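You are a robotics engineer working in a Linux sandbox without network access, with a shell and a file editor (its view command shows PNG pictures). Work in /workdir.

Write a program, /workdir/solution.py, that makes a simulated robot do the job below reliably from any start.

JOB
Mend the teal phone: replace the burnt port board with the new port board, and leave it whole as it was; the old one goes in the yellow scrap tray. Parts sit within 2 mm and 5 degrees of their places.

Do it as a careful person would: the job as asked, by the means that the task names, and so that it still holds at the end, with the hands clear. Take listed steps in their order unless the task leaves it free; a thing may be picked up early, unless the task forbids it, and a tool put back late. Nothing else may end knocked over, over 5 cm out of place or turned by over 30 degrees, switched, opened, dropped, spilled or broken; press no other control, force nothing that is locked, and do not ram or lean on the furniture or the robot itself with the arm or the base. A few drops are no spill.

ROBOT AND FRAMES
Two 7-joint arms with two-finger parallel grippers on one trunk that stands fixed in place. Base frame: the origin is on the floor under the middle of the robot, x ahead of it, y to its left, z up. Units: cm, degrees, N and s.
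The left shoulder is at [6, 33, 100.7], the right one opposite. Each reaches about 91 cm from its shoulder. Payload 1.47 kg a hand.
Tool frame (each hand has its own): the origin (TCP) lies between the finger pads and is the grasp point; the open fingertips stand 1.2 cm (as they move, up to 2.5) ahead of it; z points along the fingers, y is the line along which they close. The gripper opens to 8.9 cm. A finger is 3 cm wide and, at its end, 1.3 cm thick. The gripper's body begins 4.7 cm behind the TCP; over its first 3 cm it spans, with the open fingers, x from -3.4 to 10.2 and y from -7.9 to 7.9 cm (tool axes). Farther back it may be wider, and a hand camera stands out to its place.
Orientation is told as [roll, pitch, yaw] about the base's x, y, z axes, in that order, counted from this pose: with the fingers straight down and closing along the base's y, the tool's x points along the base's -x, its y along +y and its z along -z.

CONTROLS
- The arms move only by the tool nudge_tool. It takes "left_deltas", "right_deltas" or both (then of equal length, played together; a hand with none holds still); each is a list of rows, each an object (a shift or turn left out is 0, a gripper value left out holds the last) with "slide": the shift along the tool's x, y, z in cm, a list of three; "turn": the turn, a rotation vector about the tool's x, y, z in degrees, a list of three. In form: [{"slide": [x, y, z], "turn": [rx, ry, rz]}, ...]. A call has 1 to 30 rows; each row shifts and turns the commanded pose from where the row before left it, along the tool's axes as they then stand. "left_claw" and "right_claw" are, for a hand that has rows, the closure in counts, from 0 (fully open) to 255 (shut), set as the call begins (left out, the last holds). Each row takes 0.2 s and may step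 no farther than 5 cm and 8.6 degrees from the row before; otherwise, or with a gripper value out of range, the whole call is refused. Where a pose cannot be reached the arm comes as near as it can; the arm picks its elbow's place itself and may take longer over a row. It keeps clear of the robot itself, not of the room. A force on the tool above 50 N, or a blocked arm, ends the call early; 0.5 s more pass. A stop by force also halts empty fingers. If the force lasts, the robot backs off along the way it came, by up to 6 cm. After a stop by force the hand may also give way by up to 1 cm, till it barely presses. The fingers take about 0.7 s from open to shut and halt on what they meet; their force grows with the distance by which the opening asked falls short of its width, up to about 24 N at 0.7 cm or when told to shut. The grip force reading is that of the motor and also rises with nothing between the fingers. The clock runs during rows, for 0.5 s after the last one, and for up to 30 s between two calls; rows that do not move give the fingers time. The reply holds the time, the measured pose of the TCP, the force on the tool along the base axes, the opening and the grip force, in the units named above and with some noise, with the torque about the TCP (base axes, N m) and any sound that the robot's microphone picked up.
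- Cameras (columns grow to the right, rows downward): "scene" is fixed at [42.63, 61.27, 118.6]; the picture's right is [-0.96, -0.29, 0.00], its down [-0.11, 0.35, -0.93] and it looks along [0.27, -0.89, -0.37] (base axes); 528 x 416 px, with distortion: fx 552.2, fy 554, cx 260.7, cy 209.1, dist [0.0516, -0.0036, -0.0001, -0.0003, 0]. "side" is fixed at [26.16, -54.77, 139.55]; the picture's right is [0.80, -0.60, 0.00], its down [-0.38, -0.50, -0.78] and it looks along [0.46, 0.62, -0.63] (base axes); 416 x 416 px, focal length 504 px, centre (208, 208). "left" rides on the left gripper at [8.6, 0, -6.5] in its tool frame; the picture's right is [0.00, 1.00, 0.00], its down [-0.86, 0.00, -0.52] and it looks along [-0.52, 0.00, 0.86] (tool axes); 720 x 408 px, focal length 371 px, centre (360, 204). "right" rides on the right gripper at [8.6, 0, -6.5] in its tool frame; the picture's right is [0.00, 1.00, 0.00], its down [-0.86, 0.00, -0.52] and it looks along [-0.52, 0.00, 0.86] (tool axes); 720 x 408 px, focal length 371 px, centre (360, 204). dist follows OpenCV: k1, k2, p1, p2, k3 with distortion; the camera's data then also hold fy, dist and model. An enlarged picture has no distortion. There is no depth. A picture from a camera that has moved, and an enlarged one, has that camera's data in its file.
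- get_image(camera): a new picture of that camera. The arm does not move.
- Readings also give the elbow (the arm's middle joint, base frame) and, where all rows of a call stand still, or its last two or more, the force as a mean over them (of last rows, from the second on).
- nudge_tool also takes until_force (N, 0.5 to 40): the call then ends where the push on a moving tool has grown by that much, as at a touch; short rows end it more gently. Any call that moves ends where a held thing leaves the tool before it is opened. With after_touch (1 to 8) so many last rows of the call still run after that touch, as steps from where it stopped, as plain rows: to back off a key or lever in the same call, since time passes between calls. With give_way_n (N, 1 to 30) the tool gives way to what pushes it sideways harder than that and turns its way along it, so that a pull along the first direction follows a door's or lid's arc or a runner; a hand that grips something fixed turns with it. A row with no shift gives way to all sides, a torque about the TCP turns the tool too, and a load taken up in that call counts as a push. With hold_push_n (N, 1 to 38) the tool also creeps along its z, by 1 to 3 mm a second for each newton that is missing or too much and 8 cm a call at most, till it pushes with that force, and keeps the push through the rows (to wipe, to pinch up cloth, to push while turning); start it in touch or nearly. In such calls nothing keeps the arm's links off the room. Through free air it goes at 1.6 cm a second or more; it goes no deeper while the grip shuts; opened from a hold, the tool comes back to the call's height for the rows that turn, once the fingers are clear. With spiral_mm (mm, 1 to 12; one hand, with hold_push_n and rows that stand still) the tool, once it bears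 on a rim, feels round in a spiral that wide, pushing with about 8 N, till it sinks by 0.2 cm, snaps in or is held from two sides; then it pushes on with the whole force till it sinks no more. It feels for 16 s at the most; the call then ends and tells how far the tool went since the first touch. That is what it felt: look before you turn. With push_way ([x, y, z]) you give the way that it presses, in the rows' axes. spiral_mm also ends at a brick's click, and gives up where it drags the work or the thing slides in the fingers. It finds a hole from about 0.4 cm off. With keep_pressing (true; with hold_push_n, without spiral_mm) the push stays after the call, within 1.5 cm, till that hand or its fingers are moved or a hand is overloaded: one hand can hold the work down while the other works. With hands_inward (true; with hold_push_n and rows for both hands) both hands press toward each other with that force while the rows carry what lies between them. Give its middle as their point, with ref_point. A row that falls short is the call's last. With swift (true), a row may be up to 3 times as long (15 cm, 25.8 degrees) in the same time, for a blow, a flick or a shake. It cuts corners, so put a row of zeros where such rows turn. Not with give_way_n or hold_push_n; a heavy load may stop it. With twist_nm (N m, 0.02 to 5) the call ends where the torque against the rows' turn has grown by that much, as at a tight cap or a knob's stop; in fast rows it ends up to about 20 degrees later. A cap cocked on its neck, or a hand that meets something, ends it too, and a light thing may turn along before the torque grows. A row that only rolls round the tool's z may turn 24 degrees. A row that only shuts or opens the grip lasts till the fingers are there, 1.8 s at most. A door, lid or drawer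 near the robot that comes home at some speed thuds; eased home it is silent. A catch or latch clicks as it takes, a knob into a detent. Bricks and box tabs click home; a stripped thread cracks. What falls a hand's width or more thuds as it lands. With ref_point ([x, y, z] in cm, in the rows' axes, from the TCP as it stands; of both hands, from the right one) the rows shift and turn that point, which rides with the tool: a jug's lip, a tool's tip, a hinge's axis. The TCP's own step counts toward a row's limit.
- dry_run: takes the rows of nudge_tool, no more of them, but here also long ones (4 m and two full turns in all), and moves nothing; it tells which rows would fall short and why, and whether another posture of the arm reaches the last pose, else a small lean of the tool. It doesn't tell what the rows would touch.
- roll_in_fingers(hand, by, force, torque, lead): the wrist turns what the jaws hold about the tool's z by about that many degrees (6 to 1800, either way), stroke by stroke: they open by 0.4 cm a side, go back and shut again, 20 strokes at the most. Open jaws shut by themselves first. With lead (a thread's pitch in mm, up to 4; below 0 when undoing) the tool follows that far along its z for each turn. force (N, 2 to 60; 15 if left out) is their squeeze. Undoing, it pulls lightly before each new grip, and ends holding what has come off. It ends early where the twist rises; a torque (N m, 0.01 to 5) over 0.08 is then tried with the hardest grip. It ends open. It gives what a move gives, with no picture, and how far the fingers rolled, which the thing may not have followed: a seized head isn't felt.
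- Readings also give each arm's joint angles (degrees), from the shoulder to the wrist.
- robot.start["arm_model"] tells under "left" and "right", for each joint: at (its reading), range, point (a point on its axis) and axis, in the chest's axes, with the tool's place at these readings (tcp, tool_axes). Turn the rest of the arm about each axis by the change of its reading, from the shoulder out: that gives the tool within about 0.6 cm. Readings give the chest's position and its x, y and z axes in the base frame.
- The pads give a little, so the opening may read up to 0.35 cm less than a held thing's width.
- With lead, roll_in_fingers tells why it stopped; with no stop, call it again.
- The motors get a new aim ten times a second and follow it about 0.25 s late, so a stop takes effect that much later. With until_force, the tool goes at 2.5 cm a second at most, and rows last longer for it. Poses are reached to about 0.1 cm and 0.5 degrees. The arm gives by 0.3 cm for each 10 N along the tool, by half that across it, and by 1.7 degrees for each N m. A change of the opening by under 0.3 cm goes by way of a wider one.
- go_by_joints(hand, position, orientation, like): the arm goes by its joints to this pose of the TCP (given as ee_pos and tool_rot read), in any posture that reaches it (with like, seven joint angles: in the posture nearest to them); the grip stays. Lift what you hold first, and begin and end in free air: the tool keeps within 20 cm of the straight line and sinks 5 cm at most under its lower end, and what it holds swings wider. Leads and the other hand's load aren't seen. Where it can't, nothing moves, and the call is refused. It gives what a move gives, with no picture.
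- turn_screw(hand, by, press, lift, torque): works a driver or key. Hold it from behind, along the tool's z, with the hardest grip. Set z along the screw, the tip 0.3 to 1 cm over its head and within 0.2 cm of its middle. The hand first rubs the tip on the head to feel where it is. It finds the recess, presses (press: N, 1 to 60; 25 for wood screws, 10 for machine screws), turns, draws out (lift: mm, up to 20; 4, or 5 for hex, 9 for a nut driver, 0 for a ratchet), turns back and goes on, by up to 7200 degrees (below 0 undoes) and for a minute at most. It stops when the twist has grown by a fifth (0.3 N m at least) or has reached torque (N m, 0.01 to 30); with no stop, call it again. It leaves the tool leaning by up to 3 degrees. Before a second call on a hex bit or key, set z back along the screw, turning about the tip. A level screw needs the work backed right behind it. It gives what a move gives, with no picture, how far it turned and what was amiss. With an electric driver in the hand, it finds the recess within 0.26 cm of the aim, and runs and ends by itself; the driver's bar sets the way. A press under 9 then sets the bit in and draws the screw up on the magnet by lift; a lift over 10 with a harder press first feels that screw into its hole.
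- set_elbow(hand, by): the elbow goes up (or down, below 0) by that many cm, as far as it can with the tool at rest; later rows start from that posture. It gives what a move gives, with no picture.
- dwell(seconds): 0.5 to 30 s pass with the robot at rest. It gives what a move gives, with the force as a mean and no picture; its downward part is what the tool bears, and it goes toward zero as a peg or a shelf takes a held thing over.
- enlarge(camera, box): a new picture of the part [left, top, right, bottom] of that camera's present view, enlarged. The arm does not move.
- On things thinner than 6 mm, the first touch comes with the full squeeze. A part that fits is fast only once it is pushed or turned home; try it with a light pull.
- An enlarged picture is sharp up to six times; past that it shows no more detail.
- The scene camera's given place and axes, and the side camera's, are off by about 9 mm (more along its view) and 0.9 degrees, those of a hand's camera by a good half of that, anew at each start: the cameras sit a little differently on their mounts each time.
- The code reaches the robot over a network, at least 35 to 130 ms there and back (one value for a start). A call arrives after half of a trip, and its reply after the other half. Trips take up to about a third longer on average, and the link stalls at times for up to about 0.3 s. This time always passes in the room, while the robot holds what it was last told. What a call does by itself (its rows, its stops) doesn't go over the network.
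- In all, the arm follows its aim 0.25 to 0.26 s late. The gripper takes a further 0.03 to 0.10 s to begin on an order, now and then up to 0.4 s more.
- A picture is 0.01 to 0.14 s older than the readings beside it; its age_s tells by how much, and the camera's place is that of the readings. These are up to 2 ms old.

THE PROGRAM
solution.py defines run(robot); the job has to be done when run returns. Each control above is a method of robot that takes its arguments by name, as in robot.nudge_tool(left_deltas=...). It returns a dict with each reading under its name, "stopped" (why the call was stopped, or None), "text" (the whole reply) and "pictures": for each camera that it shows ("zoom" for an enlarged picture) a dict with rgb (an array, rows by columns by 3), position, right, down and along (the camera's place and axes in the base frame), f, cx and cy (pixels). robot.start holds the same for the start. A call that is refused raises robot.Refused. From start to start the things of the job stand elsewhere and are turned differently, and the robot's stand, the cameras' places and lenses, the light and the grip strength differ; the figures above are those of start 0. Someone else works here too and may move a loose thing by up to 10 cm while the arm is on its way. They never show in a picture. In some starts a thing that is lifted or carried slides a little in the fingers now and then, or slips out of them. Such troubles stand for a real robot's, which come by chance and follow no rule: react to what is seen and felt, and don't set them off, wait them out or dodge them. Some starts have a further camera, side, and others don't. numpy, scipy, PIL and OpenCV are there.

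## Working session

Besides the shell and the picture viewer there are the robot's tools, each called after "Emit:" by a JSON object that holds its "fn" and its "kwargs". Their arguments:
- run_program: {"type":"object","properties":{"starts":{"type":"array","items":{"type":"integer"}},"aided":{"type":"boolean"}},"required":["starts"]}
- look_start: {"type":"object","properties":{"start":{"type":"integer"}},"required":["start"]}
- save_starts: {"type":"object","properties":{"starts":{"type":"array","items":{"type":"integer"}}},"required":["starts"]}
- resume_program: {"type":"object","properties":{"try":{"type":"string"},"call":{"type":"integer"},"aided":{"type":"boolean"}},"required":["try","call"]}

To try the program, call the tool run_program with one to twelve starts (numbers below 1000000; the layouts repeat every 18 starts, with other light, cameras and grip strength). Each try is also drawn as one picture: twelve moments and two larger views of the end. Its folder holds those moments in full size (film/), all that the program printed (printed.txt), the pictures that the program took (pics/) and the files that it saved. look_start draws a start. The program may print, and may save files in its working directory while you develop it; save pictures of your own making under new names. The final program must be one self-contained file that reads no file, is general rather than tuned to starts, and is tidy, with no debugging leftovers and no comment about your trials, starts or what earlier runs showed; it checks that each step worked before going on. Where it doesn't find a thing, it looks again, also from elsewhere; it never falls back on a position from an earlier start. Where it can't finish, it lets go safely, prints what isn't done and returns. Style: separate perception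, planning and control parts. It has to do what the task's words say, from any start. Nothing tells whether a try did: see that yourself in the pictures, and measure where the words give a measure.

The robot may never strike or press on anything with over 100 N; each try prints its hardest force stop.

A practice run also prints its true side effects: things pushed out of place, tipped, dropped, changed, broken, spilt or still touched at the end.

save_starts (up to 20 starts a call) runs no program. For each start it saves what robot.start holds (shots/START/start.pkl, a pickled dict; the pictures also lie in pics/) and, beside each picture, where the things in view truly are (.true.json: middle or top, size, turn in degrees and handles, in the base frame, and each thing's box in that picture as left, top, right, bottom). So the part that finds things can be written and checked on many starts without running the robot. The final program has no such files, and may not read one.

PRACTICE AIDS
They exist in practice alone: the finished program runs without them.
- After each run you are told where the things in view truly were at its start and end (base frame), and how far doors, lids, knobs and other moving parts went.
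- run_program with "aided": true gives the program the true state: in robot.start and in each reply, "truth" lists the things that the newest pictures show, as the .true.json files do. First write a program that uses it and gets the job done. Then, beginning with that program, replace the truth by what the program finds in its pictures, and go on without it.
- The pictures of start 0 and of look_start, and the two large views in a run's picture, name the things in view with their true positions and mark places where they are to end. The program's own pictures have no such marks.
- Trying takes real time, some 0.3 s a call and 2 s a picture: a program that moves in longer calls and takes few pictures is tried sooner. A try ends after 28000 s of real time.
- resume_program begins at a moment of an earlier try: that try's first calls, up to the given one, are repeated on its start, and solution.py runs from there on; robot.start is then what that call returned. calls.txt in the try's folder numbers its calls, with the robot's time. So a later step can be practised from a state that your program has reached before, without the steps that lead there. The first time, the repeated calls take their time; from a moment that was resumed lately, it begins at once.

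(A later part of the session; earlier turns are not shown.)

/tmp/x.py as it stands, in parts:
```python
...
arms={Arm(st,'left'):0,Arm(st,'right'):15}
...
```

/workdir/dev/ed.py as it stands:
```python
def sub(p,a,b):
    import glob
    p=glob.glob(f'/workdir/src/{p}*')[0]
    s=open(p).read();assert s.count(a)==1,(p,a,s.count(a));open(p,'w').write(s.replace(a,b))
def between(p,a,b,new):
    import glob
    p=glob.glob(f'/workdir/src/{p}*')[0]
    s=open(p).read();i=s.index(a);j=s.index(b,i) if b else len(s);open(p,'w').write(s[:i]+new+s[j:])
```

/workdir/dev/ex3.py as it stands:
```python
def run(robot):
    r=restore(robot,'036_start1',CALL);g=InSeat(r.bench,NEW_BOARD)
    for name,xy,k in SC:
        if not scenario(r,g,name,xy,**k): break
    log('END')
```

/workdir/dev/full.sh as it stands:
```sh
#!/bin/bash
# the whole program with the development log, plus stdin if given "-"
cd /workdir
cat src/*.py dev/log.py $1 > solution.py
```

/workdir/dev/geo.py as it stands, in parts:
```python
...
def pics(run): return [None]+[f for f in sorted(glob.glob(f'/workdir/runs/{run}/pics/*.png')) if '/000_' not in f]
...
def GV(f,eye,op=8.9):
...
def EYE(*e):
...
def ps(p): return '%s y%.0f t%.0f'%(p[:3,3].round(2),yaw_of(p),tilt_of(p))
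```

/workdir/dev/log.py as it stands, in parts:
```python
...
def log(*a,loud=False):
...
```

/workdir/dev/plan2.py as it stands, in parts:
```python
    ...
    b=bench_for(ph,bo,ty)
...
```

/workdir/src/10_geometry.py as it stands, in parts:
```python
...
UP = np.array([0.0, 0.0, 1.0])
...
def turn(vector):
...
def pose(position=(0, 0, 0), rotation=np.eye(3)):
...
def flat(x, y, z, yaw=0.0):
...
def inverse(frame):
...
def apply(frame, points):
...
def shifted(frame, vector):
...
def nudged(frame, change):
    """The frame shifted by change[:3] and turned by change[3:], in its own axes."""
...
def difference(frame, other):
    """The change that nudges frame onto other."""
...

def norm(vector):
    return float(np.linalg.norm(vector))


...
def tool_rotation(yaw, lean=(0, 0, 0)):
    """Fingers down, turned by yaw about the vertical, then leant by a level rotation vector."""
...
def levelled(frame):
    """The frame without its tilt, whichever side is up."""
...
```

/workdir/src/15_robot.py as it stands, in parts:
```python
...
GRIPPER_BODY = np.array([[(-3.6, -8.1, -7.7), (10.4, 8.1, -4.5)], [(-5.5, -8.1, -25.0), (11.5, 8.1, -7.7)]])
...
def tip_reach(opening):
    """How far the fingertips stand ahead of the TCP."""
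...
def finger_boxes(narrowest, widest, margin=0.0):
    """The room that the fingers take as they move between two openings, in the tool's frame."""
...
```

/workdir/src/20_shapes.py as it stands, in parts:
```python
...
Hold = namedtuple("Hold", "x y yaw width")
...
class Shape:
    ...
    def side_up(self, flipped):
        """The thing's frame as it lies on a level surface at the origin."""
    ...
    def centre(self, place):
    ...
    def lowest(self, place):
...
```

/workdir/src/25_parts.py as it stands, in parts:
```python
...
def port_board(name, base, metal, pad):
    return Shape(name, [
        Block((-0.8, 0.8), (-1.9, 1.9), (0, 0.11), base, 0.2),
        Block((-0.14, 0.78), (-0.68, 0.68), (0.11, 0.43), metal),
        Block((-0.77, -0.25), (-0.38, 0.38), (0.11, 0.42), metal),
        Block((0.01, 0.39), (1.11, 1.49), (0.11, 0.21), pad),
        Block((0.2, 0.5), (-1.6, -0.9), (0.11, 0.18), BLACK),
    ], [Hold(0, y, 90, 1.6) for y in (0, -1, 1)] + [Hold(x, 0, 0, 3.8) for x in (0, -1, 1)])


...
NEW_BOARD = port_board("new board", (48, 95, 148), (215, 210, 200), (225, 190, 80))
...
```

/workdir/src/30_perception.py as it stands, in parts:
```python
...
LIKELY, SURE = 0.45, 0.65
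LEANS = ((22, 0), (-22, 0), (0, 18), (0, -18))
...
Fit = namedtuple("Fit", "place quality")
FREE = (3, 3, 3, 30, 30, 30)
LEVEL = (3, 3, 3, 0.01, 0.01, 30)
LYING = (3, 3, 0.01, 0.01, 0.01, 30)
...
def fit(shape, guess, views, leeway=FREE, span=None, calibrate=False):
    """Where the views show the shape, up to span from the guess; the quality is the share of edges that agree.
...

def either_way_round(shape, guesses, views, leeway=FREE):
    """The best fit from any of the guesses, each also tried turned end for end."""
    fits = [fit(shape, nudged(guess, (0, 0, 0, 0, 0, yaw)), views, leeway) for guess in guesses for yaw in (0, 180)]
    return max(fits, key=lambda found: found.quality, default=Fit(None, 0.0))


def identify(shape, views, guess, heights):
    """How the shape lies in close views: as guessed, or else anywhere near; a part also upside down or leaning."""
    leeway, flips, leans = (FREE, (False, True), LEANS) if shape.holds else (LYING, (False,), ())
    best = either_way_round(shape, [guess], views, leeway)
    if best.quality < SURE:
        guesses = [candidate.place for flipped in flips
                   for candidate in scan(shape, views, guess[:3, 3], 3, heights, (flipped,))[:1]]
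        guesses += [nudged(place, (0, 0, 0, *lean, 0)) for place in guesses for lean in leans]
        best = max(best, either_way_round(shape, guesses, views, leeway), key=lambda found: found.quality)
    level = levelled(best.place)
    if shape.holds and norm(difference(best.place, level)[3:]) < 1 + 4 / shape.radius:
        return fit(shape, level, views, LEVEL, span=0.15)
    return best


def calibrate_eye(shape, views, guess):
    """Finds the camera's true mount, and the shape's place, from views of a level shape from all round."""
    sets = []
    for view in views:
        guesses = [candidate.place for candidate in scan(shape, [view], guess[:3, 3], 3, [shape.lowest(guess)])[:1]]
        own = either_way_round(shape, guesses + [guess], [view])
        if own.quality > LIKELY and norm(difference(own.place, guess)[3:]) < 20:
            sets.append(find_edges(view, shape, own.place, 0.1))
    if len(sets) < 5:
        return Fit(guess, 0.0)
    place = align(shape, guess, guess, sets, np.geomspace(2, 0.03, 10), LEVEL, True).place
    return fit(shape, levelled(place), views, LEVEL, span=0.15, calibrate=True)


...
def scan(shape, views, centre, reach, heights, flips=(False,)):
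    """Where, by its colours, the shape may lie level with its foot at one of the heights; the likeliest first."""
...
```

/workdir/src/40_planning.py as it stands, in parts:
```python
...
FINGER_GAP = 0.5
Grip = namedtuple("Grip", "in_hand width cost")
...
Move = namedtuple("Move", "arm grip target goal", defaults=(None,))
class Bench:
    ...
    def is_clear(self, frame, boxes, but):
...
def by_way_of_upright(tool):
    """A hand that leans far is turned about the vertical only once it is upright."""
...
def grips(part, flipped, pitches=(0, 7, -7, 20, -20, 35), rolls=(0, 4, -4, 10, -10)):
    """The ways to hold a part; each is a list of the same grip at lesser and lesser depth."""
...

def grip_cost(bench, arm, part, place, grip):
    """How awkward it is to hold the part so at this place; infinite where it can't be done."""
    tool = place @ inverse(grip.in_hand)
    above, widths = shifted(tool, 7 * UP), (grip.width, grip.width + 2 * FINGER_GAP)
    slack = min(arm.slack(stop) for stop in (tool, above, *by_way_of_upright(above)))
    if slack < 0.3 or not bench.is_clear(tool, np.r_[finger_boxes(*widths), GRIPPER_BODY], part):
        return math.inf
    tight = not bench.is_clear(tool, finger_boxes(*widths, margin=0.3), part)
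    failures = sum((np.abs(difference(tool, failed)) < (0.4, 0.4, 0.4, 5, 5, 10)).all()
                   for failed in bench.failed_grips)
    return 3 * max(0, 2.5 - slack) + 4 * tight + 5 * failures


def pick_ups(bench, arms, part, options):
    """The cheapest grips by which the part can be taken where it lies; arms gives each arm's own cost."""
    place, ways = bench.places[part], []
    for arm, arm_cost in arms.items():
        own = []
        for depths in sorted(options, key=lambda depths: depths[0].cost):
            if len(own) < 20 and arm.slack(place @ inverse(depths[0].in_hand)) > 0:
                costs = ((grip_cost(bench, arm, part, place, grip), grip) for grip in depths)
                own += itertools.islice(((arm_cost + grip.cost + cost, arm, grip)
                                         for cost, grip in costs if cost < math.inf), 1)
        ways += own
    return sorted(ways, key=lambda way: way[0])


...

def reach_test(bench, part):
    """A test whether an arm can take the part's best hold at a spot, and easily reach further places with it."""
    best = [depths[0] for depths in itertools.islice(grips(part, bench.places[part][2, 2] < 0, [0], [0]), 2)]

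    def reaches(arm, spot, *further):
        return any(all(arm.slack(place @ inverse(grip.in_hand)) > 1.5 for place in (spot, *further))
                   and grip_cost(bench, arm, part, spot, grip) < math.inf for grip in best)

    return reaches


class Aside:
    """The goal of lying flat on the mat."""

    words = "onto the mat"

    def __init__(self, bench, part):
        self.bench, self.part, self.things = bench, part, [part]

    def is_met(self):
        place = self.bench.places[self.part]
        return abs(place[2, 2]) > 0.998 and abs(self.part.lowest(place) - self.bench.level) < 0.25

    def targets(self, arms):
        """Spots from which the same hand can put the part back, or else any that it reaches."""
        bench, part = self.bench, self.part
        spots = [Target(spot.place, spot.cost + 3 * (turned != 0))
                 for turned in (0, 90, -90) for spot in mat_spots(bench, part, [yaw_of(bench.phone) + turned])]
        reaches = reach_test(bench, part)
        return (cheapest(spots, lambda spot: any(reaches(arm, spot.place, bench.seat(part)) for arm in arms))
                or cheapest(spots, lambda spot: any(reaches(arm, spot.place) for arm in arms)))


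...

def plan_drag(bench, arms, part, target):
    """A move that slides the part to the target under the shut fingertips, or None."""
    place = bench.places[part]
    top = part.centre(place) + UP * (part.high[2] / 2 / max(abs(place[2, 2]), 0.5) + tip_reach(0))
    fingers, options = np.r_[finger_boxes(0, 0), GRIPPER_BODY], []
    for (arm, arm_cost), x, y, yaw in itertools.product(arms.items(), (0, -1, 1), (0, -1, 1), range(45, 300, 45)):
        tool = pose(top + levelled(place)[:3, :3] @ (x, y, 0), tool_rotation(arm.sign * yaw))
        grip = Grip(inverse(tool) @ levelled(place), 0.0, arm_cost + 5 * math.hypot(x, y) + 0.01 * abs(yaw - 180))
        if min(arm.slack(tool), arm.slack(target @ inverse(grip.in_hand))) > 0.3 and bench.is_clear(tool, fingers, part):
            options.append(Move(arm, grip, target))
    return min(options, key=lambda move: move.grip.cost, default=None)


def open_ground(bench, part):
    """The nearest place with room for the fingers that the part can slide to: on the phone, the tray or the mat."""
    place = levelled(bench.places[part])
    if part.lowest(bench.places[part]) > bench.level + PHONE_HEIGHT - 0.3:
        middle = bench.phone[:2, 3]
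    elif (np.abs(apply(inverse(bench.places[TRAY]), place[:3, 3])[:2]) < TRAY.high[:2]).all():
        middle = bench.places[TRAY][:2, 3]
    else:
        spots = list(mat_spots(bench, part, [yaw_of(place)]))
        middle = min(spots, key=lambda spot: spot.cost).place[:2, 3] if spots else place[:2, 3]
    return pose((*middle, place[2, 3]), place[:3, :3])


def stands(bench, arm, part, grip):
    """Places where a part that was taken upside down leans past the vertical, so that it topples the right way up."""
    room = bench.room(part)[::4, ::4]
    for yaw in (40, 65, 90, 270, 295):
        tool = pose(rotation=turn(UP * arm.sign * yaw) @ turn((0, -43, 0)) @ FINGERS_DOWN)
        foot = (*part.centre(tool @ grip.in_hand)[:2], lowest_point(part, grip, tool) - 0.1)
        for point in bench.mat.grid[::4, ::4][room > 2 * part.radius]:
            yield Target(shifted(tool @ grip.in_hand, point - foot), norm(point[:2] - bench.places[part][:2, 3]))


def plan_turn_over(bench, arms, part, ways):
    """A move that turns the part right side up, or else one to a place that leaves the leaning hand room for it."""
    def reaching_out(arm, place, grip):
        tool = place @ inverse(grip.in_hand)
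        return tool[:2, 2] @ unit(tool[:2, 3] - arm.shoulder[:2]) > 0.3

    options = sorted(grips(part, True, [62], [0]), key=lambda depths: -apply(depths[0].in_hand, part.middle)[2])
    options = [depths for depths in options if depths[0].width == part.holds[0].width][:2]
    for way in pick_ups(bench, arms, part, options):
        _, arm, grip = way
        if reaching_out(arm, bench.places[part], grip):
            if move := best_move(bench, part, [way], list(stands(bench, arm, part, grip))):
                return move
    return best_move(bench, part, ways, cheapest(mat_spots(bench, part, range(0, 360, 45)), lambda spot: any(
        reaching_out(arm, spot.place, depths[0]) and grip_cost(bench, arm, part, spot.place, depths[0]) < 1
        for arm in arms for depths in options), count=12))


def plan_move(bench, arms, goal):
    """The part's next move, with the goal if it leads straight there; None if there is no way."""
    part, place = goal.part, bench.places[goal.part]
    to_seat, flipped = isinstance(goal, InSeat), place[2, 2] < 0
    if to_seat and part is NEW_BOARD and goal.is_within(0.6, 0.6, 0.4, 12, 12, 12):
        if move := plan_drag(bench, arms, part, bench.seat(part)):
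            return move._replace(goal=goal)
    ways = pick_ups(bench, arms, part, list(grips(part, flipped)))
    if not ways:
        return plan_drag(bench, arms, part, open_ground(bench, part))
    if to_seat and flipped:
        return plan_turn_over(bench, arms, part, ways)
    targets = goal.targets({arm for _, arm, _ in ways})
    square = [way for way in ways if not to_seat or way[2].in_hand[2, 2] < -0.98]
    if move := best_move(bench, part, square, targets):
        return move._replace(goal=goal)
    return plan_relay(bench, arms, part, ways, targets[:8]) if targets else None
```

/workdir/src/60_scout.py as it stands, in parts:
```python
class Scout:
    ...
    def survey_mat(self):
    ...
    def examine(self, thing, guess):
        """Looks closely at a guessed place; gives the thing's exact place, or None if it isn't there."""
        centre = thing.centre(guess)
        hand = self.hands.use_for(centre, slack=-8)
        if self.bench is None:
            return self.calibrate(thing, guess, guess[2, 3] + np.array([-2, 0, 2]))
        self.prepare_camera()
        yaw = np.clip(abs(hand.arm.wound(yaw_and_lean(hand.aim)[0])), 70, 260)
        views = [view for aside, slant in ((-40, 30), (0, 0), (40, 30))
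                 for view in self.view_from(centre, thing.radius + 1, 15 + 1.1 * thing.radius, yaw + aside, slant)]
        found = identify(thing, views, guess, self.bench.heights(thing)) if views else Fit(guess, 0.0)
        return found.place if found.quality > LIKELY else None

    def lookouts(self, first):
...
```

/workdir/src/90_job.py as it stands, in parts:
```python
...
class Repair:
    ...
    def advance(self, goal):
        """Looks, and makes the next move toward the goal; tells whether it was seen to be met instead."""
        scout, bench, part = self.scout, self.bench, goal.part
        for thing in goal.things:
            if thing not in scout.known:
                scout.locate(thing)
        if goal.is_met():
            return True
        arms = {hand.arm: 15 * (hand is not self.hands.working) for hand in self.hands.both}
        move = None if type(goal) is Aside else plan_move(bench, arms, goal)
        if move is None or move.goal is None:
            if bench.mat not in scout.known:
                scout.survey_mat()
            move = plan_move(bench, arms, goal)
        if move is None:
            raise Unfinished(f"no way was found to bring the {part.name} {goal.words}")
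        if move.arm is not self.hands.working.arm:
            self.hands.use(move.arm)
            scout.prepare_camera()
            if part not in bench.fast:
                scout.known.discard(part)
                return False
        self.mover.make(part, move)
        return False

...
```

```bash
cd /workdir && awk '$1>245 && $1<277' runs/036_start1/log.txt | cut -c1-150; cat > /tmp/sc.py <<'E'
CALL=139
SC=[('on phone',(58.5,4),dict(spin=30)),('by seat',(58.6,10.3),dict(spin=15)),('by holder',(54.3,3),dict()),('on rest',(53.8,-13),dict(spin=50)),('holder end',(58,-2),dict(spin=70)),('in tray',(61.5,-7),dict(spin=-60)),('tilted',(52,16),dict(lean=(0,-38,0),more=2)),('tilted2',(52,14),dict(lean=(35,0,0),more=3))]
E
cat /tmp/sc.py dev/ex3.py > /tmp/x.py; dev/full.sh /tmp/x.py
```

```text
 245.9 c142 p39     . l 10 [67.02, 16.77, 77.13] [-0.1, 0.1, 89.9] F [0.6, -0.7, -0.5] w 6.21 0.0 
 247.2 c143 p39     . l 3 [67.08, 16.72, 76.48] [-0.2, 0.1, 89.9] F [0.0, -0.9, -0.6] w 6.21 0.0 
 248.7 c144 p39     . l 3 [66.96, 16.65, 76.47] [-0.1, 0.1, 89.9] F [-0.4, 0.7, -0.1] w 5.24 22.8 
 250.6 c145 p39     . l 6 [67.08, 16.66, 79.54] [-0.1, 0.1, 89.9] F [-0.4, 0.1, -0.6] w 5.24 22.4 
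 252.9 c146 p39     . l 8 [57.71, 1.64, 79.32] [-0.2, 0.1, 89.9] F [-0.2, 0.2, -0.2] w 5.24 22.7 
 254.1 c147 p39     . l 2 [57.85, 1.62, 79.2] [-0.2, 0.1, 89.9] F [0.6, 0.2, -0.9] w 5.24 22.4 
 254.9 c148 p39     . l 1 [57.95, 1.81, 79.05] [-0.1, 0.1, 89.9] F [0.3, 0.0, -0.3] w 5.24 22.4 
 255.8 c149 p39     . l 1 [58.13, 1.76, 79.09] [0.1, -0.3, 89.9] F [-0.1, -0.7, -0.2] w 5.24 22.4 
 256.6 c150 p39     . l 1 [58.01, 1.75, 79.1] [-0.1, 0.0, 89.9] F [-0.5, -0.3, -0.1] w 5.24 22.0 
 257.7 c151 p39     . l 2 [57.95, 1.79, 78.8] [-0.1, 0.1, 89.9] F [0.9, 0.2, -1.1] w 5.24 22.7 
 259.4 c152 p39     . l 5 [58.07, 1.7, 78.6] [-0.1, 0.0, 90.0] F [-4.2, 1.8, 12.5] w 5.24 22.4 
 259.4 c152 p39 press [58.07  1.7  78.6 ] F [-4.2, 1.8, 12.5] (0.0s)
 260.4 c153 p39     . l 2 [57.99, 1.76, 78.76] [-0.1, 0.1, 89.9] F [-0.1, -1.4, -0.2] w 5.24 22.8 
 261.5 c154 p39     . l 2 [57.99, 1.78, 78.93] [-0.1, 0.1, 89.9] F [-0.3, 0.7, -0.6] w 5.24 22.5 
 262.3 c155 p39     . l 1 [57.91, 1.74, 79.0] [0.2, -0.3, 90.0] F [-0.2, 0.0, -1.0] w 5.24 22.2 
 263.2 c156 p39     . l 1 [58.08, 1.66, 79.14] [0.1, -0.3, 90.0] F [-0.4, 0.4, -0.4] w 5.24 22.4 
 264.0 c157 p39     . l 1 [57.97, 1.76, 79.03] [-0.1, 0.1, 90.5] F [-0.3, 0.1, -0.6] w 5.24 22.1 
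 265.2 c158 p39     . l 2 [58.05, 1.75, 78.72] [-0.2, 0.0, 90.5] F [-0.2, 0.1, 2.0] w 5.24 22.6 
 271.3 c159 p39     . l 27 [58.02, 1.71, 78.62] [-0.2, 0.0, 90.4] F [-2.5, -1.3, 1.1] w 5.24 23.1  heard: snap
 271.3 c159 p39 feel_round [58.02  1.71 78.62] F [-2.5, -1.3, 1.1] (0.0s)
 273.0 c160 p39     . l 5 [58.03, 1.71, 78.62] [-0.2, 0.0, 90.5] F [-6.3, 1.3, 14.3] w 5.24 22.8 
 273.0 c160 p39 press [58.03  1.71 78.62] F [-6.3, 1.3, 14.3] (0.0s)
 273.0 c160 p39 seat frame clicked True miss [ 0.04 -0.01  0.03] (0.1s)
 275.3 c161 p39     . l 3 [58.02, 1.71, 78.62] [-0.2, 0.0, 90.4] F [-0.4, -0.2, 0.3] w 6.21 0.0 
 276.9 c162 p39     . l 5 [58.04, 1.79, 80.73] [-0.2, 0.0, 90.4] F [-0.6, 0.7, -0.9] w 6.21 0.0 
```

Emit:
{"fn": "resume_program", "kwargs": {"try": "036_start1", "call": 139, "aided": true}}

```text
start 1: the program ran to its end; ended at 421 s after 122 calls; force stops 0; side effects: none; picture: runs/037_start1/film.png
truly, at the start (base frame, cm): new port board middle [53.3, -13.3, 75.6], turned -11.0 degrees; teal back cover middle [58.0, 6.0, 76.8], turned -90.0 degrees; scrap top [63.7, -7.1, 74.6], turned 43.0 degrees; board rest middle [53.3, -13.3, 74.8], turned -101.0 degrees; orange phone middle [54.0, -36.0, 74.6], turned -86.0 degrees; yellow scrap tray middle [63.7, -7.1, 75.1], turned 43.0 degrees; new phone screen middle [69.0, -37.0, 75.6], turned 90.0 degrees; screen rest middle [69.0, -37.0, 74.8], turned -90.0 degrees; screen press middle [57.5, -56.0, 76.5], turned -90.0 degrees
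truly, at the end (base frame, cm): new port board middle [53.4, 3.6, 75.5], turned -59.0 degrees; grey speaker frame middle [67.0, 20.9, 74.5], turned -90.0 degrees; orange phone battery middle [58.0, 22.0, 74.5], turned -90.0 degrees; teal back cover middle [66.9, 6.9, 74.6], turned -90.0 degrees; burnt port board middle [63.6, -7.0, 74.8], turned -92.0 degrees; scrap top [63.7, -7.1, 74.6], turned 43.0 degrees; yellow scrap tray middle [63.7, -7.1, 75.1], turned 43.0 degrees; orange phone middle [54.0, -36.0, 74.6], turned -86.0 degrees; board rest middle [53.3, -13.3, 74.8], turned -101.0 degrees; phone leaflet middle [89.2, 5.4, 87.3], turned -90.0 degrees; screen press middle [57.5, -56.0, 76.5], turned -90.0 degrees; new phone screen middle [69.0, -37.0, 75.6], turned 90.0 degrees
on phone ok 69s pic 1
by seat ok 49s pic 11
by holder FAILED at 420 no way was found to bring the new board into its place
```

```bash
cd /workdir && grep -v '    \. ' runs/037_start1/log.txt | cut -c1-200 | sed 's/eye \[[^]]*\]//'; cd dev; cat show.py; python3 show.py 037_start1 3 24 25 26
```

```text
   0.0 c139 p0 SCENARIO on phone ((58.5, 4),) {'spin': 30}
 236.9 c141 p1 fit new board q0.84 [-0.03 -0.03  0.16] (0.0s)
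 251.4 c153 p3 scan new board 4 0.28 [58.27  4.   76.36] y-60.0 t0.0 | 0.19 [56.43  2.85 76.79] y-45.0 t180.0 | 0.18 [59.42  1.01 76.79] y-165.0 t180.0 (2.4s)
 262.9 c159 p6 identify new board q0.89 [58.31  4.01 76.55] y-65.0 t5.2  TRUE [58.3, 4.0, 76.7] y-65 t6 (0.1s)
 262.9 c159 p6 plan_move new board InSeat InSeat left w1.6 cost 2 tool [58.31  4.24 79.11] yaw 205 lean [-5. -0.] -> [58.   10.98 76.36] y-90.0 t0.0 (0.3s)
 265.3 c161 p7 fit new board q0.84 [-0.01 -0.04 -0.04] (0.0s)
 283.9 c173 p7 feel_round [58.06 10.97 79.05] F [-0.2, 0.4, 2.8] (0.0s)
 294.4 c179 p7 feel_round [58.13 10.94 79.04] F [-0.5, 0.9, 2.7] (0.0s)
 304.9 c185 p7 feel_round [58.08 11.04 79.05] F [-0.8, -0.4, 3.2] (0.0s)
 304.9 c185 p7 seat new board clicked False miss [0.02 0.06 0.14] (0.1s)
 316.3 c193 p10 identify new board q0.84 [57.99 10.99 76.42] y-89.9 t0.0  TRUE [58.0, 11.0, 76.6] y-90 t0 (0.2s)
 316.3 c193 p10 advance DONE new board InSeat [-0.01 -0.    0.06  0.    0.    0.06] (0.2s)
 316.3 c193 p10 SCENARIO by seat ((58.6, 10.3),) {'spin': 15}
 319.3 c195 p11 fit new board q0.77 [-0.05  0.04  0.  ] (0.0s)
 332.2 c206 p13 scan new board 4 0.24 [58.6  10.53 76.36] y-75.0 t0.0 | 0.22 [59.29  1.55 75.84] y0.0 t180.0 | 0.13 [59.98 12.14 75.41] y180.0 t0.0 (2.9s)
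 344.4 c212 p16 identify new board q0.86 [58.63 10.4  76.51] y-72.6 t3.6  TRUE [58.6, 10.4, 76.7] y-73 t4 (0.1s)
 344.4 c212 p16 plan_move new board InSeat InSeat left w1.6 cost 9 tool [58.5  10.44 79.24] yaw 198 lean [  1. -10.] -> [58.   10.98 76.36] y-90.0 t0.0 (0.4s)
 347.4 c214 p17 fit new board q0.82 [-0.01 -0.03  0.01] (0.0s)
 365.6 c226 p17 feel_round [58.17 10.99 79.08] F [0.5, 0.1, 3.8] (0.0s)
 365.6 c226 p17 seat new board clicked False miss [ 0.03  0.01 -0.03] (0.0s)
 377.3 c234 p20 identify new board q0.86 [58.02 10.99 76.37] y-90.1 t0.0  TRUE [58.0, 11.0, 76.6] y-90 t0 (0.2s)
 377.3 c234 p20 advance DONE new board InSeat [-0.01  0.02  0.02 -0.    0.   -0.08] (0.3s)
 377.3 c234 p20 SCENARIO by holder ((54.3, 3),) {}
 380.5 c236 p21 fit new board q0.81 [-0.01 -0.   -0.03] (0.0s)
 396.9 c251 p23 scan new board 3 0.35 [53.61  3.69 74.64] y-45.0 t180.0 | 0.22 [59.6   1.85 74.64] y0.0 t180.0 | 0.17 [54.99  5.3  76.79] y150.0 t180.0 (2.3s)
 408.3 c257 p26 identify new board q0.74 [53.43  3.59 75.41] y120.4 t146.3  TRUE [53.4, 3.6, 75.5] y-59 t33 (0.1s)
 408.3 c257 p26 plan_move new board InSeat NONE (7.1s)
 420.3 c261 p28 plan_move new board InSeat NONE (7.1s)
 420.3 c261 p28 END
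from geo import *
P=pics(sys.argv[1]);ims=[]
w=int(sys.argv[2])
for p in sys.argv[3:]:
    im=cv2.resize(loadpic(P[int(p)])['rgb'],(1440//w,816//w),interpolation=cv2.INTER_AREA);cv2.putText(im,p,(4,16),0,.6,(255,255,0),2);ims.append(im)
save(ims,w)
```

View /workdir/pics/a.png

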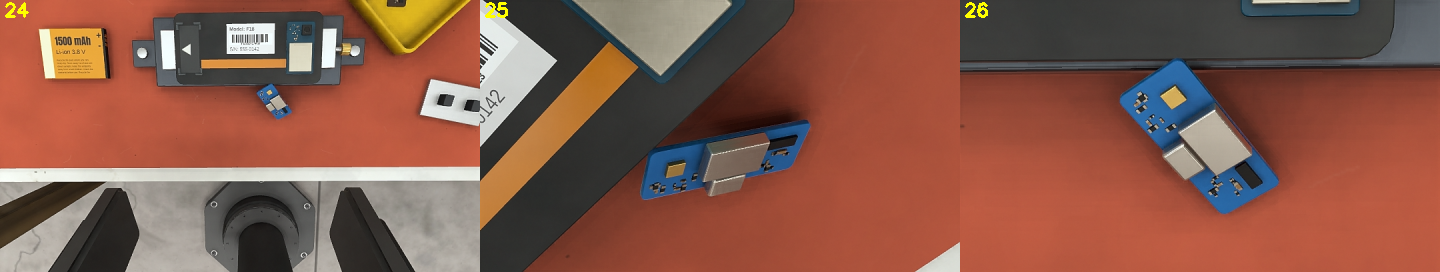

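```bash
cd /workdir && python3 - <<'E'
exec(open('/workdir/dev/ed.py').read())
between('30','def identify','def calibrate_eye','''def best_of(*fits):
    return max(fits, key=lambda found: found.quality)


def identify(shape, views, guess, heights):
    """How the shape lies in close views: as guessed, or else anywhere near; a part also upside down or leaning."""
    leeway, flips, leans = (FREE, (False, True), LEANS) if shape.holds else (LYING, (False,), ())
    best = either_way_round(shape, [guess], views, leeway)
    if best.quality < SURE:
        guesses = [candidate.place for flipped in flips
                   for candidate in scan(shape, views, guess[:3, 3], 3, heights, (flipped,))[:1]]
        guesses += [nudged(place, (0, 0, 0, *lean, 0)) for place in guesses for lean in leans]
        best = best_of(best, either_way_round(shape, guesses, views, leeway))
    if is_flipped(best.place):
        # From below a part shows little but its outline, and that fits it the right way up as well.
        turned_over = nudged(best.place, (0, 0, sum(shape.blocks[0].z), 0, 180, 0))
        best = best_of(Fit(best.place, 0.9 * best.quality), either_way_round(shape, [turned_over], views))
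    level = levelled(best.place)
    if shape.holds and norm(difference(best.place, level)[3:]) < 1 + 4 / shape.radius:
        return fit(shape, level, views, LEVEL, span=0.15)
    return best


''')
sub('30','''    fits = [fit(shape, nudged(guess, (0, 0, 0, 0, 0, yaw)), views, leeway) for guess in guesses for yaw in (0, 180)]
    return max(fits, key=lambda found: found.quality, default=Fit(None, 0.0))
''','''    guesses = [nudged(guess, (0, 0, 0, 0, 0, yaw)) for guess in guesses for yaw in (0, 180)]
    return best_of(*(fit(shape, guess, views, leeway) for guess in guesses))
''')
s=open('/workdir/src/30_perception.py').read()
f='''def best_of(*fits):
    return max(fits, key=lambda found: found.quality)


'''
s=s.replace(f,'').replace('def either_way_round',f+'def either_way_round').replace('''        best = best_of(best, either_way_round(shape, guesses, views, leeway))''','''        best = best_of(best, *(either_way_round(shape, [place], views, leeway) for place in guesses))''')
open('/workdir/src/30_perception.py','w').write(s)
sub('10','def norm(','''def is_flipped(frame):
    return bool(frame[2, 2] < 0)


def norm(''')
import re
p='/workdir/src/40_planning.py';s=open(p).read()
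s=re.sub(r'((?:self\.)?(?:bench\.)?places\[(?:self\.)?part\]|place)\[2, 2\] < 0\b',r'is_flipped(\1)',s);open(p,'w').write(s)
sub('60','''        return found.place if found.quality > LIKELY else None
''','''        buried = not self.bench.is_clear(pose(thing.centre(found.place)), np.zeros((1, 2, 3)), thing)
        return None if found.quality < LIKELY or buried and is_flipped(found.place) else found.place
''')
E
grep -n is_flipped src/40*; cat > dev/t15.py <<'E'
from geo import *
eye=EYE(*pickle.loads(pickle.load(open('/workdir/runs/036_start1/states.pkl','rb'))[139])['hands'][0][1])
P=pics('037_start1');V=[GV(f,eye) for f in P[25:28]]
r=identify(NEW_BOARD,V,flat(53.61,3.69,74.2,-45)@NEW_BOARD.side_up(True),74.2+np.array([0,1.2,2.15]));print(ps(r.place),r.quality)
E
cd dev; python3 t15.py; cd ..; sed -i 's/^SC=.*by holder/SC=[('"'"'by holder/' /tmp/sc.py; cat /tmp/sc.py; cat /tmp/sc.py dev/ex3.py > /tmp/x.py; dev/full.sh /tmp/x.py
```

```text
148:    cells, side_up = ground_grid((0, 0), part.radius + 2, Mat.CELL, 0), part.side_up(is_flipped(place))
164:    best = [depths[0] for depths in itertools.islice(grips(part, is_flipped(bench.places[part]), [0], [0]), 2)]
209:        side_up = self.part.side_up(is_flipped(self.bench.places[self.part]))
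299:    to_seat, flipped = isinstance(goal, InSeat), is_flipped(place)
[53.53  3.74 75.24] y-59 t33 0.8396697144890296
CALL=139
SC=[('by holder',(54.3,3),dict()),('on rest',(53.8,-13),dict(spin=50)),('holder end',(58,-2),dict(spin=70)),('in tray',(61.5,-7),dict(spin=-60)),('tilted',(52,16),dict(lean=(0,-38,0),more=2)),('tilted2',(52,14),dict(lean=(35,0,0),more=3))]
```

Emit:
{"fn": "resume_program", "kwargs": {"try": "036_start1", "call": 139, "aided": true}}

```text
start 1: the program ran to its end; ended at 1272 s after 517 calls; force stops 0; side effects: none; picture: runs/038_start1/film.png
truly, at the start (base frame, cm): new port board middle [53.3, -13.3, 75.6], turned -11.0 degrees; teal back cover middle [58.0, 6.0, 76.8], turned -90.0 degrees; scrap top [63.7, -7.1, 74.6], turned 43.0 degrees; board rest middle [53.3, -13.3, 74.8], turned -101.0 degrees; orange phone middle [54.0, -36.0, 74.6], turned -86.0 degrees; yellow scrap tray middle [63.7, -7.1, 75.1], turned 43.0 degrees; new phone screen middle [69.0, -37.0, 75.6], turned 90.0 degrees; screen rest middle [69.0, -37.0, 74.8], turned -90.0 degrees; screen press middle [57.5, -56.0, 76.5], turned -90.0 degrees
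truly, at the end (base frame, cm): new port board middle [63.2, -7.9, 74.9], turned -24.0 degrees; grey speaker frame middle [67.0, 20.9, 74.5], turned -90.0 degrees; orange phone battery middle [58.0, 22.0, 74.5], turned -90.0 degrees; teal back cover middle [66.9, 6.9, 74.6], turned -90.0 degrees; burnt port board middle [65.8, -8.1, 74.8], turned -90.0 degrees; scrap top [63.3, -7.9, 74.6], turned 44.0 degrees; yellow scrap tray middle [63.3, -7.9, 75.1], turned 44.0 degrees; board rest middle [53.3, -13.4, 74.8], turned -101.0 degrees; phone leaflet middle [89.2, 5.4, 87.3], turned -90.0 degrees; new phone screen middle [69.0, -37.0, 75.6], turned 90.0 degrees; screen rest middle [69.0, -37.0, 74.8], turned -90.0 degrees; orange phone middle [54.0, -36.0, 74.6], turned -86.0 degrees; screen carton middle [90.0, -25.0, 77.0], turned -88.0 degrees
by holder ok 47s pic 1
424 SETBACK in advance the fingers missed the part
Starting over with the new board: the fingers missed the part.
470 SETBACK in advance the fingers missed the part
Starting over with the new board: the fingers missed the part.
521 SETBACK in advance the part slipped out of the fingers
Starting over with the new board: the part slipped out of the fingers.
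568 SETBACK in advance the fingers missed the part
Starting over with the new board: the fingers missed the part.
613 SETBACK in advance the part slipped out of the fingers
Starting over with the new board: the part slipped out of the fingers.
661 SETBACK in advance the part slipped out of the fingers
Starting over with the new board: the part slipped out of the fingers.
709 SETBACK in advance the fingers missed the part
Starting over with the new board: the fingers missed the part.
759 SETBACK in advance the fingers missed the part
Starting over with the new board: the fingers missed the part.
on rest ok 557s pic 11
holder end ok 55s pic 87
1033 SETBACK in advance the fingers missed the part
Starting over with the new board: the fingers missed the part.
1086 SETBACK in advance the fingers missed the part
Starting over with the new board: the fingers missed the part.
1108 SETBACK in advance the fingers missed the part
Starting over with the new board: the fingers missed the part.
1132 SETBACK in advance the fingers missed the part
Starting over with the new board: the fingers missed the part.
1154 SETBACK in advance the fingers missed the part
Starting over with the new board: the fingers missed the part.
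1176 SETBACK in advance the fingers missed the part
Starting over with the new board: the fingers missed the part.
1199 SETBACK in advance the fingers missed the part
Starting over with the new board: the fingers missed the part.
1220 SETBACK in advance the fingers missed the part
Starting over with the new board: the fingers missed the part.
1243 SETBACK in advance the fingers missed the part
Starting over with the new board: the fingers missed the part.
1270 SETBACK in advance the fingers missed the part
Starting over with the new board: the fingers missed the part.
in tray FAILED at 1272 the new board could not be brought into its place
```

```bash
cd /workdir && cat > dev/l.sh <<'E'
#!/bin/bash
# l.sh run from to [all]
awk -v a=$2 -v b=$3 '$1>=a && $1<=b' /workdir/runs/$1*/log.txt | { [ -z "$4" ] && grep -v '    \. ' || cat; } | sed -E 's/eye \[[^]]*\]//; s/\([0-9.]+s\)//; s/ +/ /g; s/new board //' | cut -c1-175
E
chmod +x dev/l.sh; dev/l.sh 038 290 900 | grep -vE 'fit |NONE|scan'; dev/l.sh 038 955 1135 | grep -vE 'fit |NONE|scan'
```

```text
 294.8 c179 p10 identify q0.86 [57.95 10.99 76.37] y-90.2 t0.0 TRUE [58.0, 11.0, 76.6] y-90 t0 
 294.8 c179 p10 advance DONE InSeat [-0.01 -0.05 0.02 0. -0. -0.2 ] 
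 294.8 c179 p10 SCENARIO on rest ((53.8, -13),) {'spin': 50}
 325.2 c199 p16 identify q0.87 [ 55.66 -14.01 74.48] y-13.5 t16.5 TRUE [55.7, -14.0, 74.6] y-14 t15 
 325.2 c199 p16 plan_move InSeat NoneType right w3.8 cost 12 tool [ 55.42 -13.98 77.16] yaw -194 lean [ 4. 16.] -> [51. 2.01 74.21] y0.0 t0.0 
 339.8 c203 p18 plan_move InSeat NoneType right w3.8 cost 12 tool [ 55.42 -13.98 77.16] yaw -194 lean [ 4. 16.] -> [51. 2.01 74.21] y0.0 t0.0 
 352.7 c204 p18 go_to left (34, 42, 103, 90) 
 354.6 c205 p18 go_to right (52, 20, 100, 90) 
 358.5 c207 p19 identify cover q0.88 [66.65 6.8 73.98] y-90.3 t0.0 TRUE [66.9, 6.9, 74.6] y-90 t0 
 384.1 c223 p27 calibrate_eye cover n9 q0.90 [66.9 6.93 74.12] y-90.0 t0.0 TRUE [66.9, 6.9, 74.6] y-90 t0 
 394.9 c229 p30 identify q0.81 [ 55.68 -14.01 74.4 ] y-13.8 t15.8 TRUE [55.7, -14.0, 74.6] y-14 t15 
 394.9 c229 p30 plan_move InSeat NoneType right w3.8 cost 12 tool [ 55.41 -13.94 77.09] yaw -194 lean [ 4. 15.] -> [51. 2.01 74.21] y0.0 t0.0 
 394.9 c229 p30 plan_move InSeat NoneType right w3.8 cost 12 tool [ 55.41 -13.94 77.09] yaw -194 lean [ 4. 15.] -> [51. 2.01 74.21] y0.0 t0.0 
 424.4 c235 p31 SETBACK in advance the fingers missed the part
 435.0 c242 p34 identify q0.75 [ 55.82 -13.92 74.23] y-11.1 t0.0 TRUE [55.8, -14.0, 74.4] y-11 t0 
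 435.0 c242 p34 plan_move InSeat NoneType right w3.8 cost 13 tool [ 56.8 -14.11 76.73] yaw -191 lean [ 0. -0.] -> [51. 2.01 74.21] y0.0 t0.0 
 450.2 c246 p36 plan_move InSeat NoneType right w3.8 cost 13 tool [ 56.8 -14.11 76.73] yaw -191 lean [ 0. -0.] -> [51. 2.01 74.21] y0.0 t0.0 
 470.1 c252 p37 SETBACK in advance the fingers missed the part
 480.4 c259 p40 identify q0.88 [ 55.92 -13.28 74.2 ] y-11.2 t0.0 TRUE [55.9, -13.3, 74.4] y-11 t0 
 480.4 c259 p40 plan_move InSeat NoneType right w3.8 cost 20 tool [ 56.94 -13.49 76.87] yaw -191 lean [-1. -7.] -> [51. 2.01 74.21] y0.0 t0.0 
 497.6 c263 p42 plan_move InSeat NoneType right w3.8 cost 20 tool [ 56.94 -13.49 76.87] yaw -191 lean [-1. -7.] -> [51. 2.01 74.21] y0.0 t0.0 
 520.9 c273 p43 SETBACK in advance the part slipped out of the fingers
 531.3 c280 p46 identify q0.86 [ 55.91 -13.48 74.24] y-11.6 t0.0 TRUE [55.9, -13.5, 74.4] y-12 t0 
 531.3 c280 p46 plan_move InSeat NoneType right w3.8 cost 18 tool [ 55.87 -13.47 76.9 ] yaw -192 lean [1. 7.] -> [51. 2.01 74.21] y0.0 t0.0 
 546.8 c284 p48 plan_move InSeat NoneType right w3.8 cost 18 tool [ 55.87 -13.47 76.9 ] yaw -192 lean [1. 7.] -> [51. 2.01 74.21] y0.0 t0.0 
 568.1 c291 p49 SETBACK in advance the fingers missed the part
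 578.3 c298 p52 identify q0.84 [ 55.91 -13.48 74.21] y-11.7 t0.0 TRUE [55.9, -13.5, 74.4] y-12 t0 
 578.3 c298 p52 plan_move InSeat NoneType right w3.8 cost 20 tool [ 56.92 -13.69 76.88] yaw -192 lean [-1. -7.] -> [51. 2.01 74.21] y0.0 t0.0 
 594.0 c302 p54 plan_move InSeat NoneType right w3.8 cost 20 tool [ 56.92 -13.69 76.88] yaw -192 lean [-1. -7.] -> [51. 2.01 74.21] y0.0 t0.0 
 613.1 c307 p55 SETBACK in advance the part slipped out of the fingers
 623.5 c314 p58 identify q0.73 [ 56.03 -13.81 74.2 ] y-10.5 t0.0 TRUE [56.0, -13.8, 74.4] y-10 t0 
 623.5 c314 p58 plan_move InSeat NoneType right w3.8 cost 20 tool [ 57.05 -14. 76.87] yaw -191 lean [-1. -7.] -> [51. 2.01 74.21] y0.0 t0.0 
 639.4 c318 p60 plan_move InSeat NoneType right w3.8 cost 20 tool [ 57.05 -14. 76.87] yaw -191 lean [-1. -7.] -> [51. 2.01 74.21] y0.0 t0.0 
 660.6 c325 p61 SETBACK in advance the part slipped out of the fingers
 670.8 c332 p64 identify q0.80 [ 56.1 -13.54 74.22] y-10.1 t0.0 TRUE [56.1, -13.6, 74.4] y-10 t0 
 670.8 c332 p64 plan_move InSeat NoneType right w3.8 cost 18 tool [ 56.06 -13.53 76.89] yaw -190 lean [1. 7.] -> [51. 2.01 74.21] y0.0 t0.0 
 687.2 c336 p66 plan_move InSeat NoneType right w3.8 cost 18 tool [ 56.06 -13.53 76.89] yaw -190 lean [1. 7.] -> [51. 2.01 74.21] y0.0 t0.0 
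 709.1 c343 p67 SETBACK in advance the fingers missed the part
 719.3 c350 p70 identify q0.86 [ 56.1 -13.56 74.2 ] y-10.1 t0.0 TRUE [56.1, -13.6, 74.4] y-10 t0 
 719.3 c350 p70 plan_move InSeat NoneType right w3.8 cost 20 tool [ 56.06 -13.56 76.94] yaw -190 lean [1. 7.] -> [51. 2.01 74.21] y0.0 t0.0 
 736.6 c354 p72 plan_move InSeat NoneType right w3.8 cost 20 tool [ 56.06 -13.56 76.94] yaw -190 lean [1. 7.] -> [51. 2.01 74.21] y0.0 t0.0 
 759.0 c361 p73 SETBACK in advance the fingers missed the part
 769.2 c368 p76 identify q0.87 [ 56.08 -13.55 74.16] y-10.0 t0.0 TRUE [56.1, -13.6, 74.4] y-10 t0 
 769.2 c368 p76 plan_move InSeat NoneType right w3.8 cost 31 tool [ 56.15 -13.57 77.02] yaw -190 lean [ -3. -20.] -> [51. 2.01 74.21] y0.0 t0.0 
 786.1 c372 p78 plan_move InSeat NoneType right w3.8 cost 31 tool [ 56.15 -13.57 77.02] yaw -190 lean [ -3. -20.] -> [51. 2.01 74.21] y0.0 t0.0 
 826.1 c389 p82 identify q0.78 [51.05 2.1 74.21] y-0.7 t0.0 TRUE [51.0, 2.1, 74.4] y-1 t0 
 826.1 c389 p82 plan_move InSeat InSeat right w1.6 cost 2 tool [51.05 2.1 76.78] yaw -91 lean [ 0. -0.] -> [58. 10.98 76.36] y-90.0 t0.0 
 854.8 c405 p83 feel_round [58.05 10.94 78.93] F [-0.2, 0.0, 2.5] 
 854.8 c405 p83 seat clicked False miss [ 0.04 -0.04 0. ] 
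 866.1 c413 p86 identify q0.88 [58.02 10.95 76.33] y-90.1 t0.0 TRUE [58.0, 10.9, 76.6] y-90 t0 
 866.1 c413 p86 advance DONE InSeat [ 0.03 0.03 -0.03 0. 0. -0.09] 
 866.1 c413 p86 SCENARIO holder end ((58, -2),) {'spin': 70}
 896.1 c432 p92 identify q0.76 [57.74 -2.07 76.21] y-162.6 t4.4 TRUE [57.7, -2.1, 76.4] y-163 t4 
 896.1 c432 p92 plan_move InSeat InSeat right w1.6 cost 2 tool [57.65 -2.24 78.78] yaw -253 lean [ 4. -2.] -> [58. 10.98 76.36] y-90.0 t0.0 
 966.6 c480 p102 identify q0.87 [60.78 -6.81 74.64] y-24.1 t5.2 TRUE [60.8, -6.8, 74.9] y-24 t5 
 966.6 c480 p102 plan_move InSeat NoneType right w0.0 cost 0 tool [60.53 -6.68 77.51] yaw -135 lean [-2. -5.] -> [63.7 -7.08 74.64] y-24.1 t0.0 
 972.6 c484 p104 plan_move InSeat NoneType right w0.0 cost 0 tool [60.53 -6.68 77.51] yaw -135 lean [-2. -5.] -> [63.7 -7.08 74.64] y-24.1 t0.0 
 993.5 c496 p108 identify q0.88 [63.6 -6.96 74.67] y-24.5 t6.8 TRUE [63.6, -7.0, 74.9] y-25 t5 
 993.5 c496 p108 plan_move InSeat NoneType right w3.8 cost 13 tool [63.32 -6.84 77.23] yaw -204 lean [-3. -6.] -> [51. 6.01 74.21] y0.0 t0.0 
1009.8 c500 p110 plan_move InSeat NoneType right w3.8 cost 13 tool [63.32 -6.84 77.23] yaw -204 lean [-3. -6.] -> [51. 6.01 74.21] y0.0 t0.0 
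1033.3 c508 p111 SETBACK in advance the fingers missed the part
1043.6 c515 p114 identify q0.83 [63.29 -7.81 74.67] y-23.8 t7.1 TRUE [63.3, -7.8, 74.9] y-24 t5 
1043.6 c515 p114 plan_move InSeat NoneType right w3.8 cost 20 tool [63.85 -8.07 77.44] yaw -204 lean [ 0. -0.] -> [51. 6.01 74.21] y0.0 t0.0 
1063.1 c519 p116 plan_move InSeat NoneType right w3.8 cost 20 tool [63.85 -8.07 77.44] yaw -204 lean [ 0. -0.] -> [51. 6.01 74.21] y0.0 t0.0 
1085.8 c526 p117 SETBACK in advance the fingers missed the part
1095.7 c533 p120 identify q0.80 [63.21 -7.89 74.66] y-24.0 t5.7 TRUE [63.2, -7.9, 74.9] y-24 t5 
1095.7 c533 p120 plan_move InSeat InSeat right w3.8 cost 22 tool [63.83 -8.19 77.48] yaw -204 lean [1. 1.] -> [58. 10.98 76.36] y-90.0 t0.0 
1107.9 c541 p121 SETBACK in advance the fingers missed the part
1118.1 c548 p124 identify q0.84 [63.22 -7.91 74.67] y-23.9 t6.2 TRUE [63.2, -7.9, 74.9] y-24 t5 
1118.1 c548 p124 plan_move InSeat InSeat right w3.8 cost 22 tool [63.83 -8.17 77.5 ] yaw -204 lean [0. 1.] -> [58. 10.98 76.36] y-90.0 t0.0 
1131.7 c558 p125 SETBACK in advance the fingers missed the part
```

```bash
cd /workdir && python3 - <<'E'
exec(open('/workdir/dev/ed.py').read())
sub('25',"[Hold(0, y, 90, 1.6) for y in (0, -1, 1)] + [Hold(x, 0, 0, 3.8) for x in (0, -1, 1)])","[Hold(0, y, 90, 1.6) for y in (0, -1, 1)])")
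between('40','def plan_drag','def stands','''def plan_drag(bench, arms, part, target):
    """A move that slides the part to the target under the shut fingertips, or None."""
    place = bench.places[part]
    top = part.centre(place) + UP * (part.high[2] / 2 / max(abs(place[2, 2]), 0.5) + tip_reach(0))
    fingers, options = np.r_[finger_boxes(0, 0, margin=0.1), GRIPPER_BODY], []
    for (arm, arm_cost), x, y, yaw in itertools.product(arms.items(), (0, -1, 1), (0, -1, 1), range(45, 300, 30)):
        tool = pose(top + levelled(place)[:3, :3] @ (x, y, 0), tool_rotation(arm.sign * yaw))
        cost = arm_cost + 5 * math.hypot(x, y) + 0.01 * abs(yaw - 180)
        options.append(Move(arm, Grip(inverse(tool) @ levelled(place), 0.0, cost), target))
    for move in sorted(options, key=lambda move: move.grip.cost):
        ends = [end @ inverse(move.grip.in_hand) for end in (levelled(place), target)]
        if all(move.arm.slack(tool) > 0.5 and bench.is_clear(tool, fingers, part) for tool in ends):
            return move
    return None


def plan_way_out(bench, arms, part):
    """A drag to the nearest place where the fingers get round a part that lies hemmed in, or None."""
    place, reaches = bench.places[part], reach_test(bench, part)
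    start = shifted(levelled(place), UP * (part.lowest(place) - part.lowest(levelled(place))))
    options = []
    for distance, bearing, turned in itertools.product((1, 2, 3, 4.5, 6), range(0, 360, 30), (0, -40, 40)):
        way = turn(UP * bearing) @ (distance, 0, 0)
        stops = [shifted(nudged(start, (0, 0, 0, 0, 0, share * turned)), share * way) for share in (0.5, 0.75, 1)]
        options.append((distance + abs(turned) / 10 + 0.3 * norm((stops[-1] - bench.phone)[:2, 3]), stops))
    for _, stops in sorted(options, key=lambda option: option[0]):
        if (all(bench.is_clear(shifted(stop, 0.2 * UP), part.boxes, part) for stop in stops)
                and any(reaches(arm, shifted(stops[-1], 0.05 * UP), margin=0.3) for arm in arms)
                and (move := plan_drag(bench, arms, part, stops[-1]))):
            return move
    return None


''')
between('40','def reach_test','class Aside','''def reach_test(bench, part):
    """A test whether an arm can take the part's best hold at a spot, and easily reach further places with it."""
    best = [depths[0] for depths in itertools.islice(grips(part, is_flipped(bench.places[part]), [0], [0]), 2)]

    def reaches(arm, spot, *further, margin=0.0):
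        return any(all(arm.slack(place @ inverse(grip.in_hand)) > 1.5 for place in (spot, *further))
                   and has_room(bench, part, spot @ inverse(grip.in_hand), grip.width, margin) for grip in best)

    return reaches


''')
between('40','def grip_cost','def pick_ups','''def has_room(bench, part, tool, width, margin=0.0):
    """Whether the hand can close on the part, and open again, without meeting anything else."""
    return bench.is_clear(tool, np.r_[finger_boxes(width, width + 2 * FINGER_GAP, margin), GRIPPER_BODY], part)


def grip_cost(bench, arm, part, place, grip):
    """How awkward it is to hold the part so at this place; infinite where it can't be done."""
    tool = place @ inverse(grip.in_hand)
    above = shifted(tool, 7 * UP)
    slack = min(arm.slack(stop) for stop in (tool, above, *by_way_of_upright(above)))
    if slack < 0.3 or not has_room(bench, part, tool, grip.width):
        return math.inf
    tight = not has_room(bench, part, tool, grip.width, margin=0.3)
    failures = sum((np.abs(difference(tool, failed)) < (0.4, 0.4, 0.4, 5, 5, 10)).all()
                   for failed in bench.failed_grips)
    return 3 * max(0, 2.5 - slack) + 4 * tight + 5 * failures


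''')
sub('40','plan_drag(bench, arms, part, open_ground(bench, part))','plan_way_out(bench, arms, part)')
sub('40','''    options = sorted(grips(part, True, [62], [0]), key=lambda depths: -apply(depths[0].in_hand, part.middle)[2])
    options = [depths for depths in options if depths[0].width == part.holds[0].width][:2]
''','''    options = sorted(grips(part, True, [62], [0]), key=lambda depths: -apply(depths[0].in_hand, part.middle)[2])[:2]
''')
sub('90','''        move = None if type(goal) is Aside else plan_move(bench, arms, goal)
        if move is None or move.goal is None:
            if bench.mat not in scout.known:
                scout.survey_mat()
            move = plan_move(bench, arms, goal)
''','''        move = plan_move(bench, arms, goal)
        if bench.mat not in scout.known and not (move and isinstance(move.goal, (InSeat, InTray))):
            scout.survey_mat()
            move = plan_move(bench, arms, goal)
''')
E
python3 dev/plan2.py 0 1 | grep -E '\*|FAIL|D' | cut -c1-120
cat > /tmp/sc.py <<'E'
CALL=139
SC=[('on rest',(53.8,-13),dict(spin=50)),('in tray',(61.5,-7),dict(spin=-60)),('tilted',(52,16),dict(lean=(0,-38,0),more=2)),('tilted2',(52,14),dict(lean=(35,0,0),more=3))]
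E
cat /tmp/sc.py dev/ex3.py > /tmp/x.py; dev/full.sh /tmp/x.py
```

```text
10 coL(63,23) baL(61,6) frL(65,-10) buL neR(61,1)*/20 neL frL baL coL 6s
13 coL(68,30) baL(62,11) frL(77,14) buL/20~1.0 neR(65,-5)* neL frL baL coL 6s
```

Emit:
{"fn": "resume_program", "kwargs": {"try": "036_start1", "call": 139, "aided": true}}

```text
start 1: the program ran to its end; ended at 416 s after 116 calls; force stops 0; side effects: none; picture: runs/039_start1/film.png
truly, at the start (base frame, cm): new port board middle [53.3, -13.3, 75.6], turned -11.0 degrees; teal back cover middle [58.0, 6.0, 76.8], turned -90.0 degrees; scrap top [63.7, -7.1, 74.6], turned 43.0 degrees; board rest middle [53.3, -13.3, 74.8], turned -101.0 degrees; orange phone middle [54.0, -36.0, 74.6], turned -86.0 degrees; yellow scrap tray middle [63.7, -7.1, 75.1], turned 43.0 degrees; new phone screen middle [69.0, -37.0, 75.6], turned 90.0 degrees; screen rest middle [69.0, -37.0, 74.8], turned -90.0 degrees; screen press middle [57.5, -56.0, 76.5], turned -90.0 degrees
truly, at the end (base frame, cm): new port board middle [61.3, -7.3, 74.9], turned -24.0 degrees; grey speaker frame middle [67.0, 20.9, 74.5], turned -90.0 degrees; orange phone battery middle [58.0, 22.0, 74.5], turned -90.0 degrees; teal back cover middle [66.9, 6.9, 74.6], turned -90.0 degrees; burnt port board middle [63.6, -7.1, 74.8], turned -92.0 degrees; scrap top [63.7, -7.1, 74.6], turned 43.0 degrees; yellow scrap tray middle [63.7, -7.1, 75.1], turned 43.0 degrees; phone leaflet middle [89.2, 5.4, 87.3], turned -90.0 degrees; board rest middle [53.3, -13.3, 74.8], turned -102.0 degrees
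on rest ok 127s pic 1
in tray FAILED at 415 no way was found to bring the new board into its place
```

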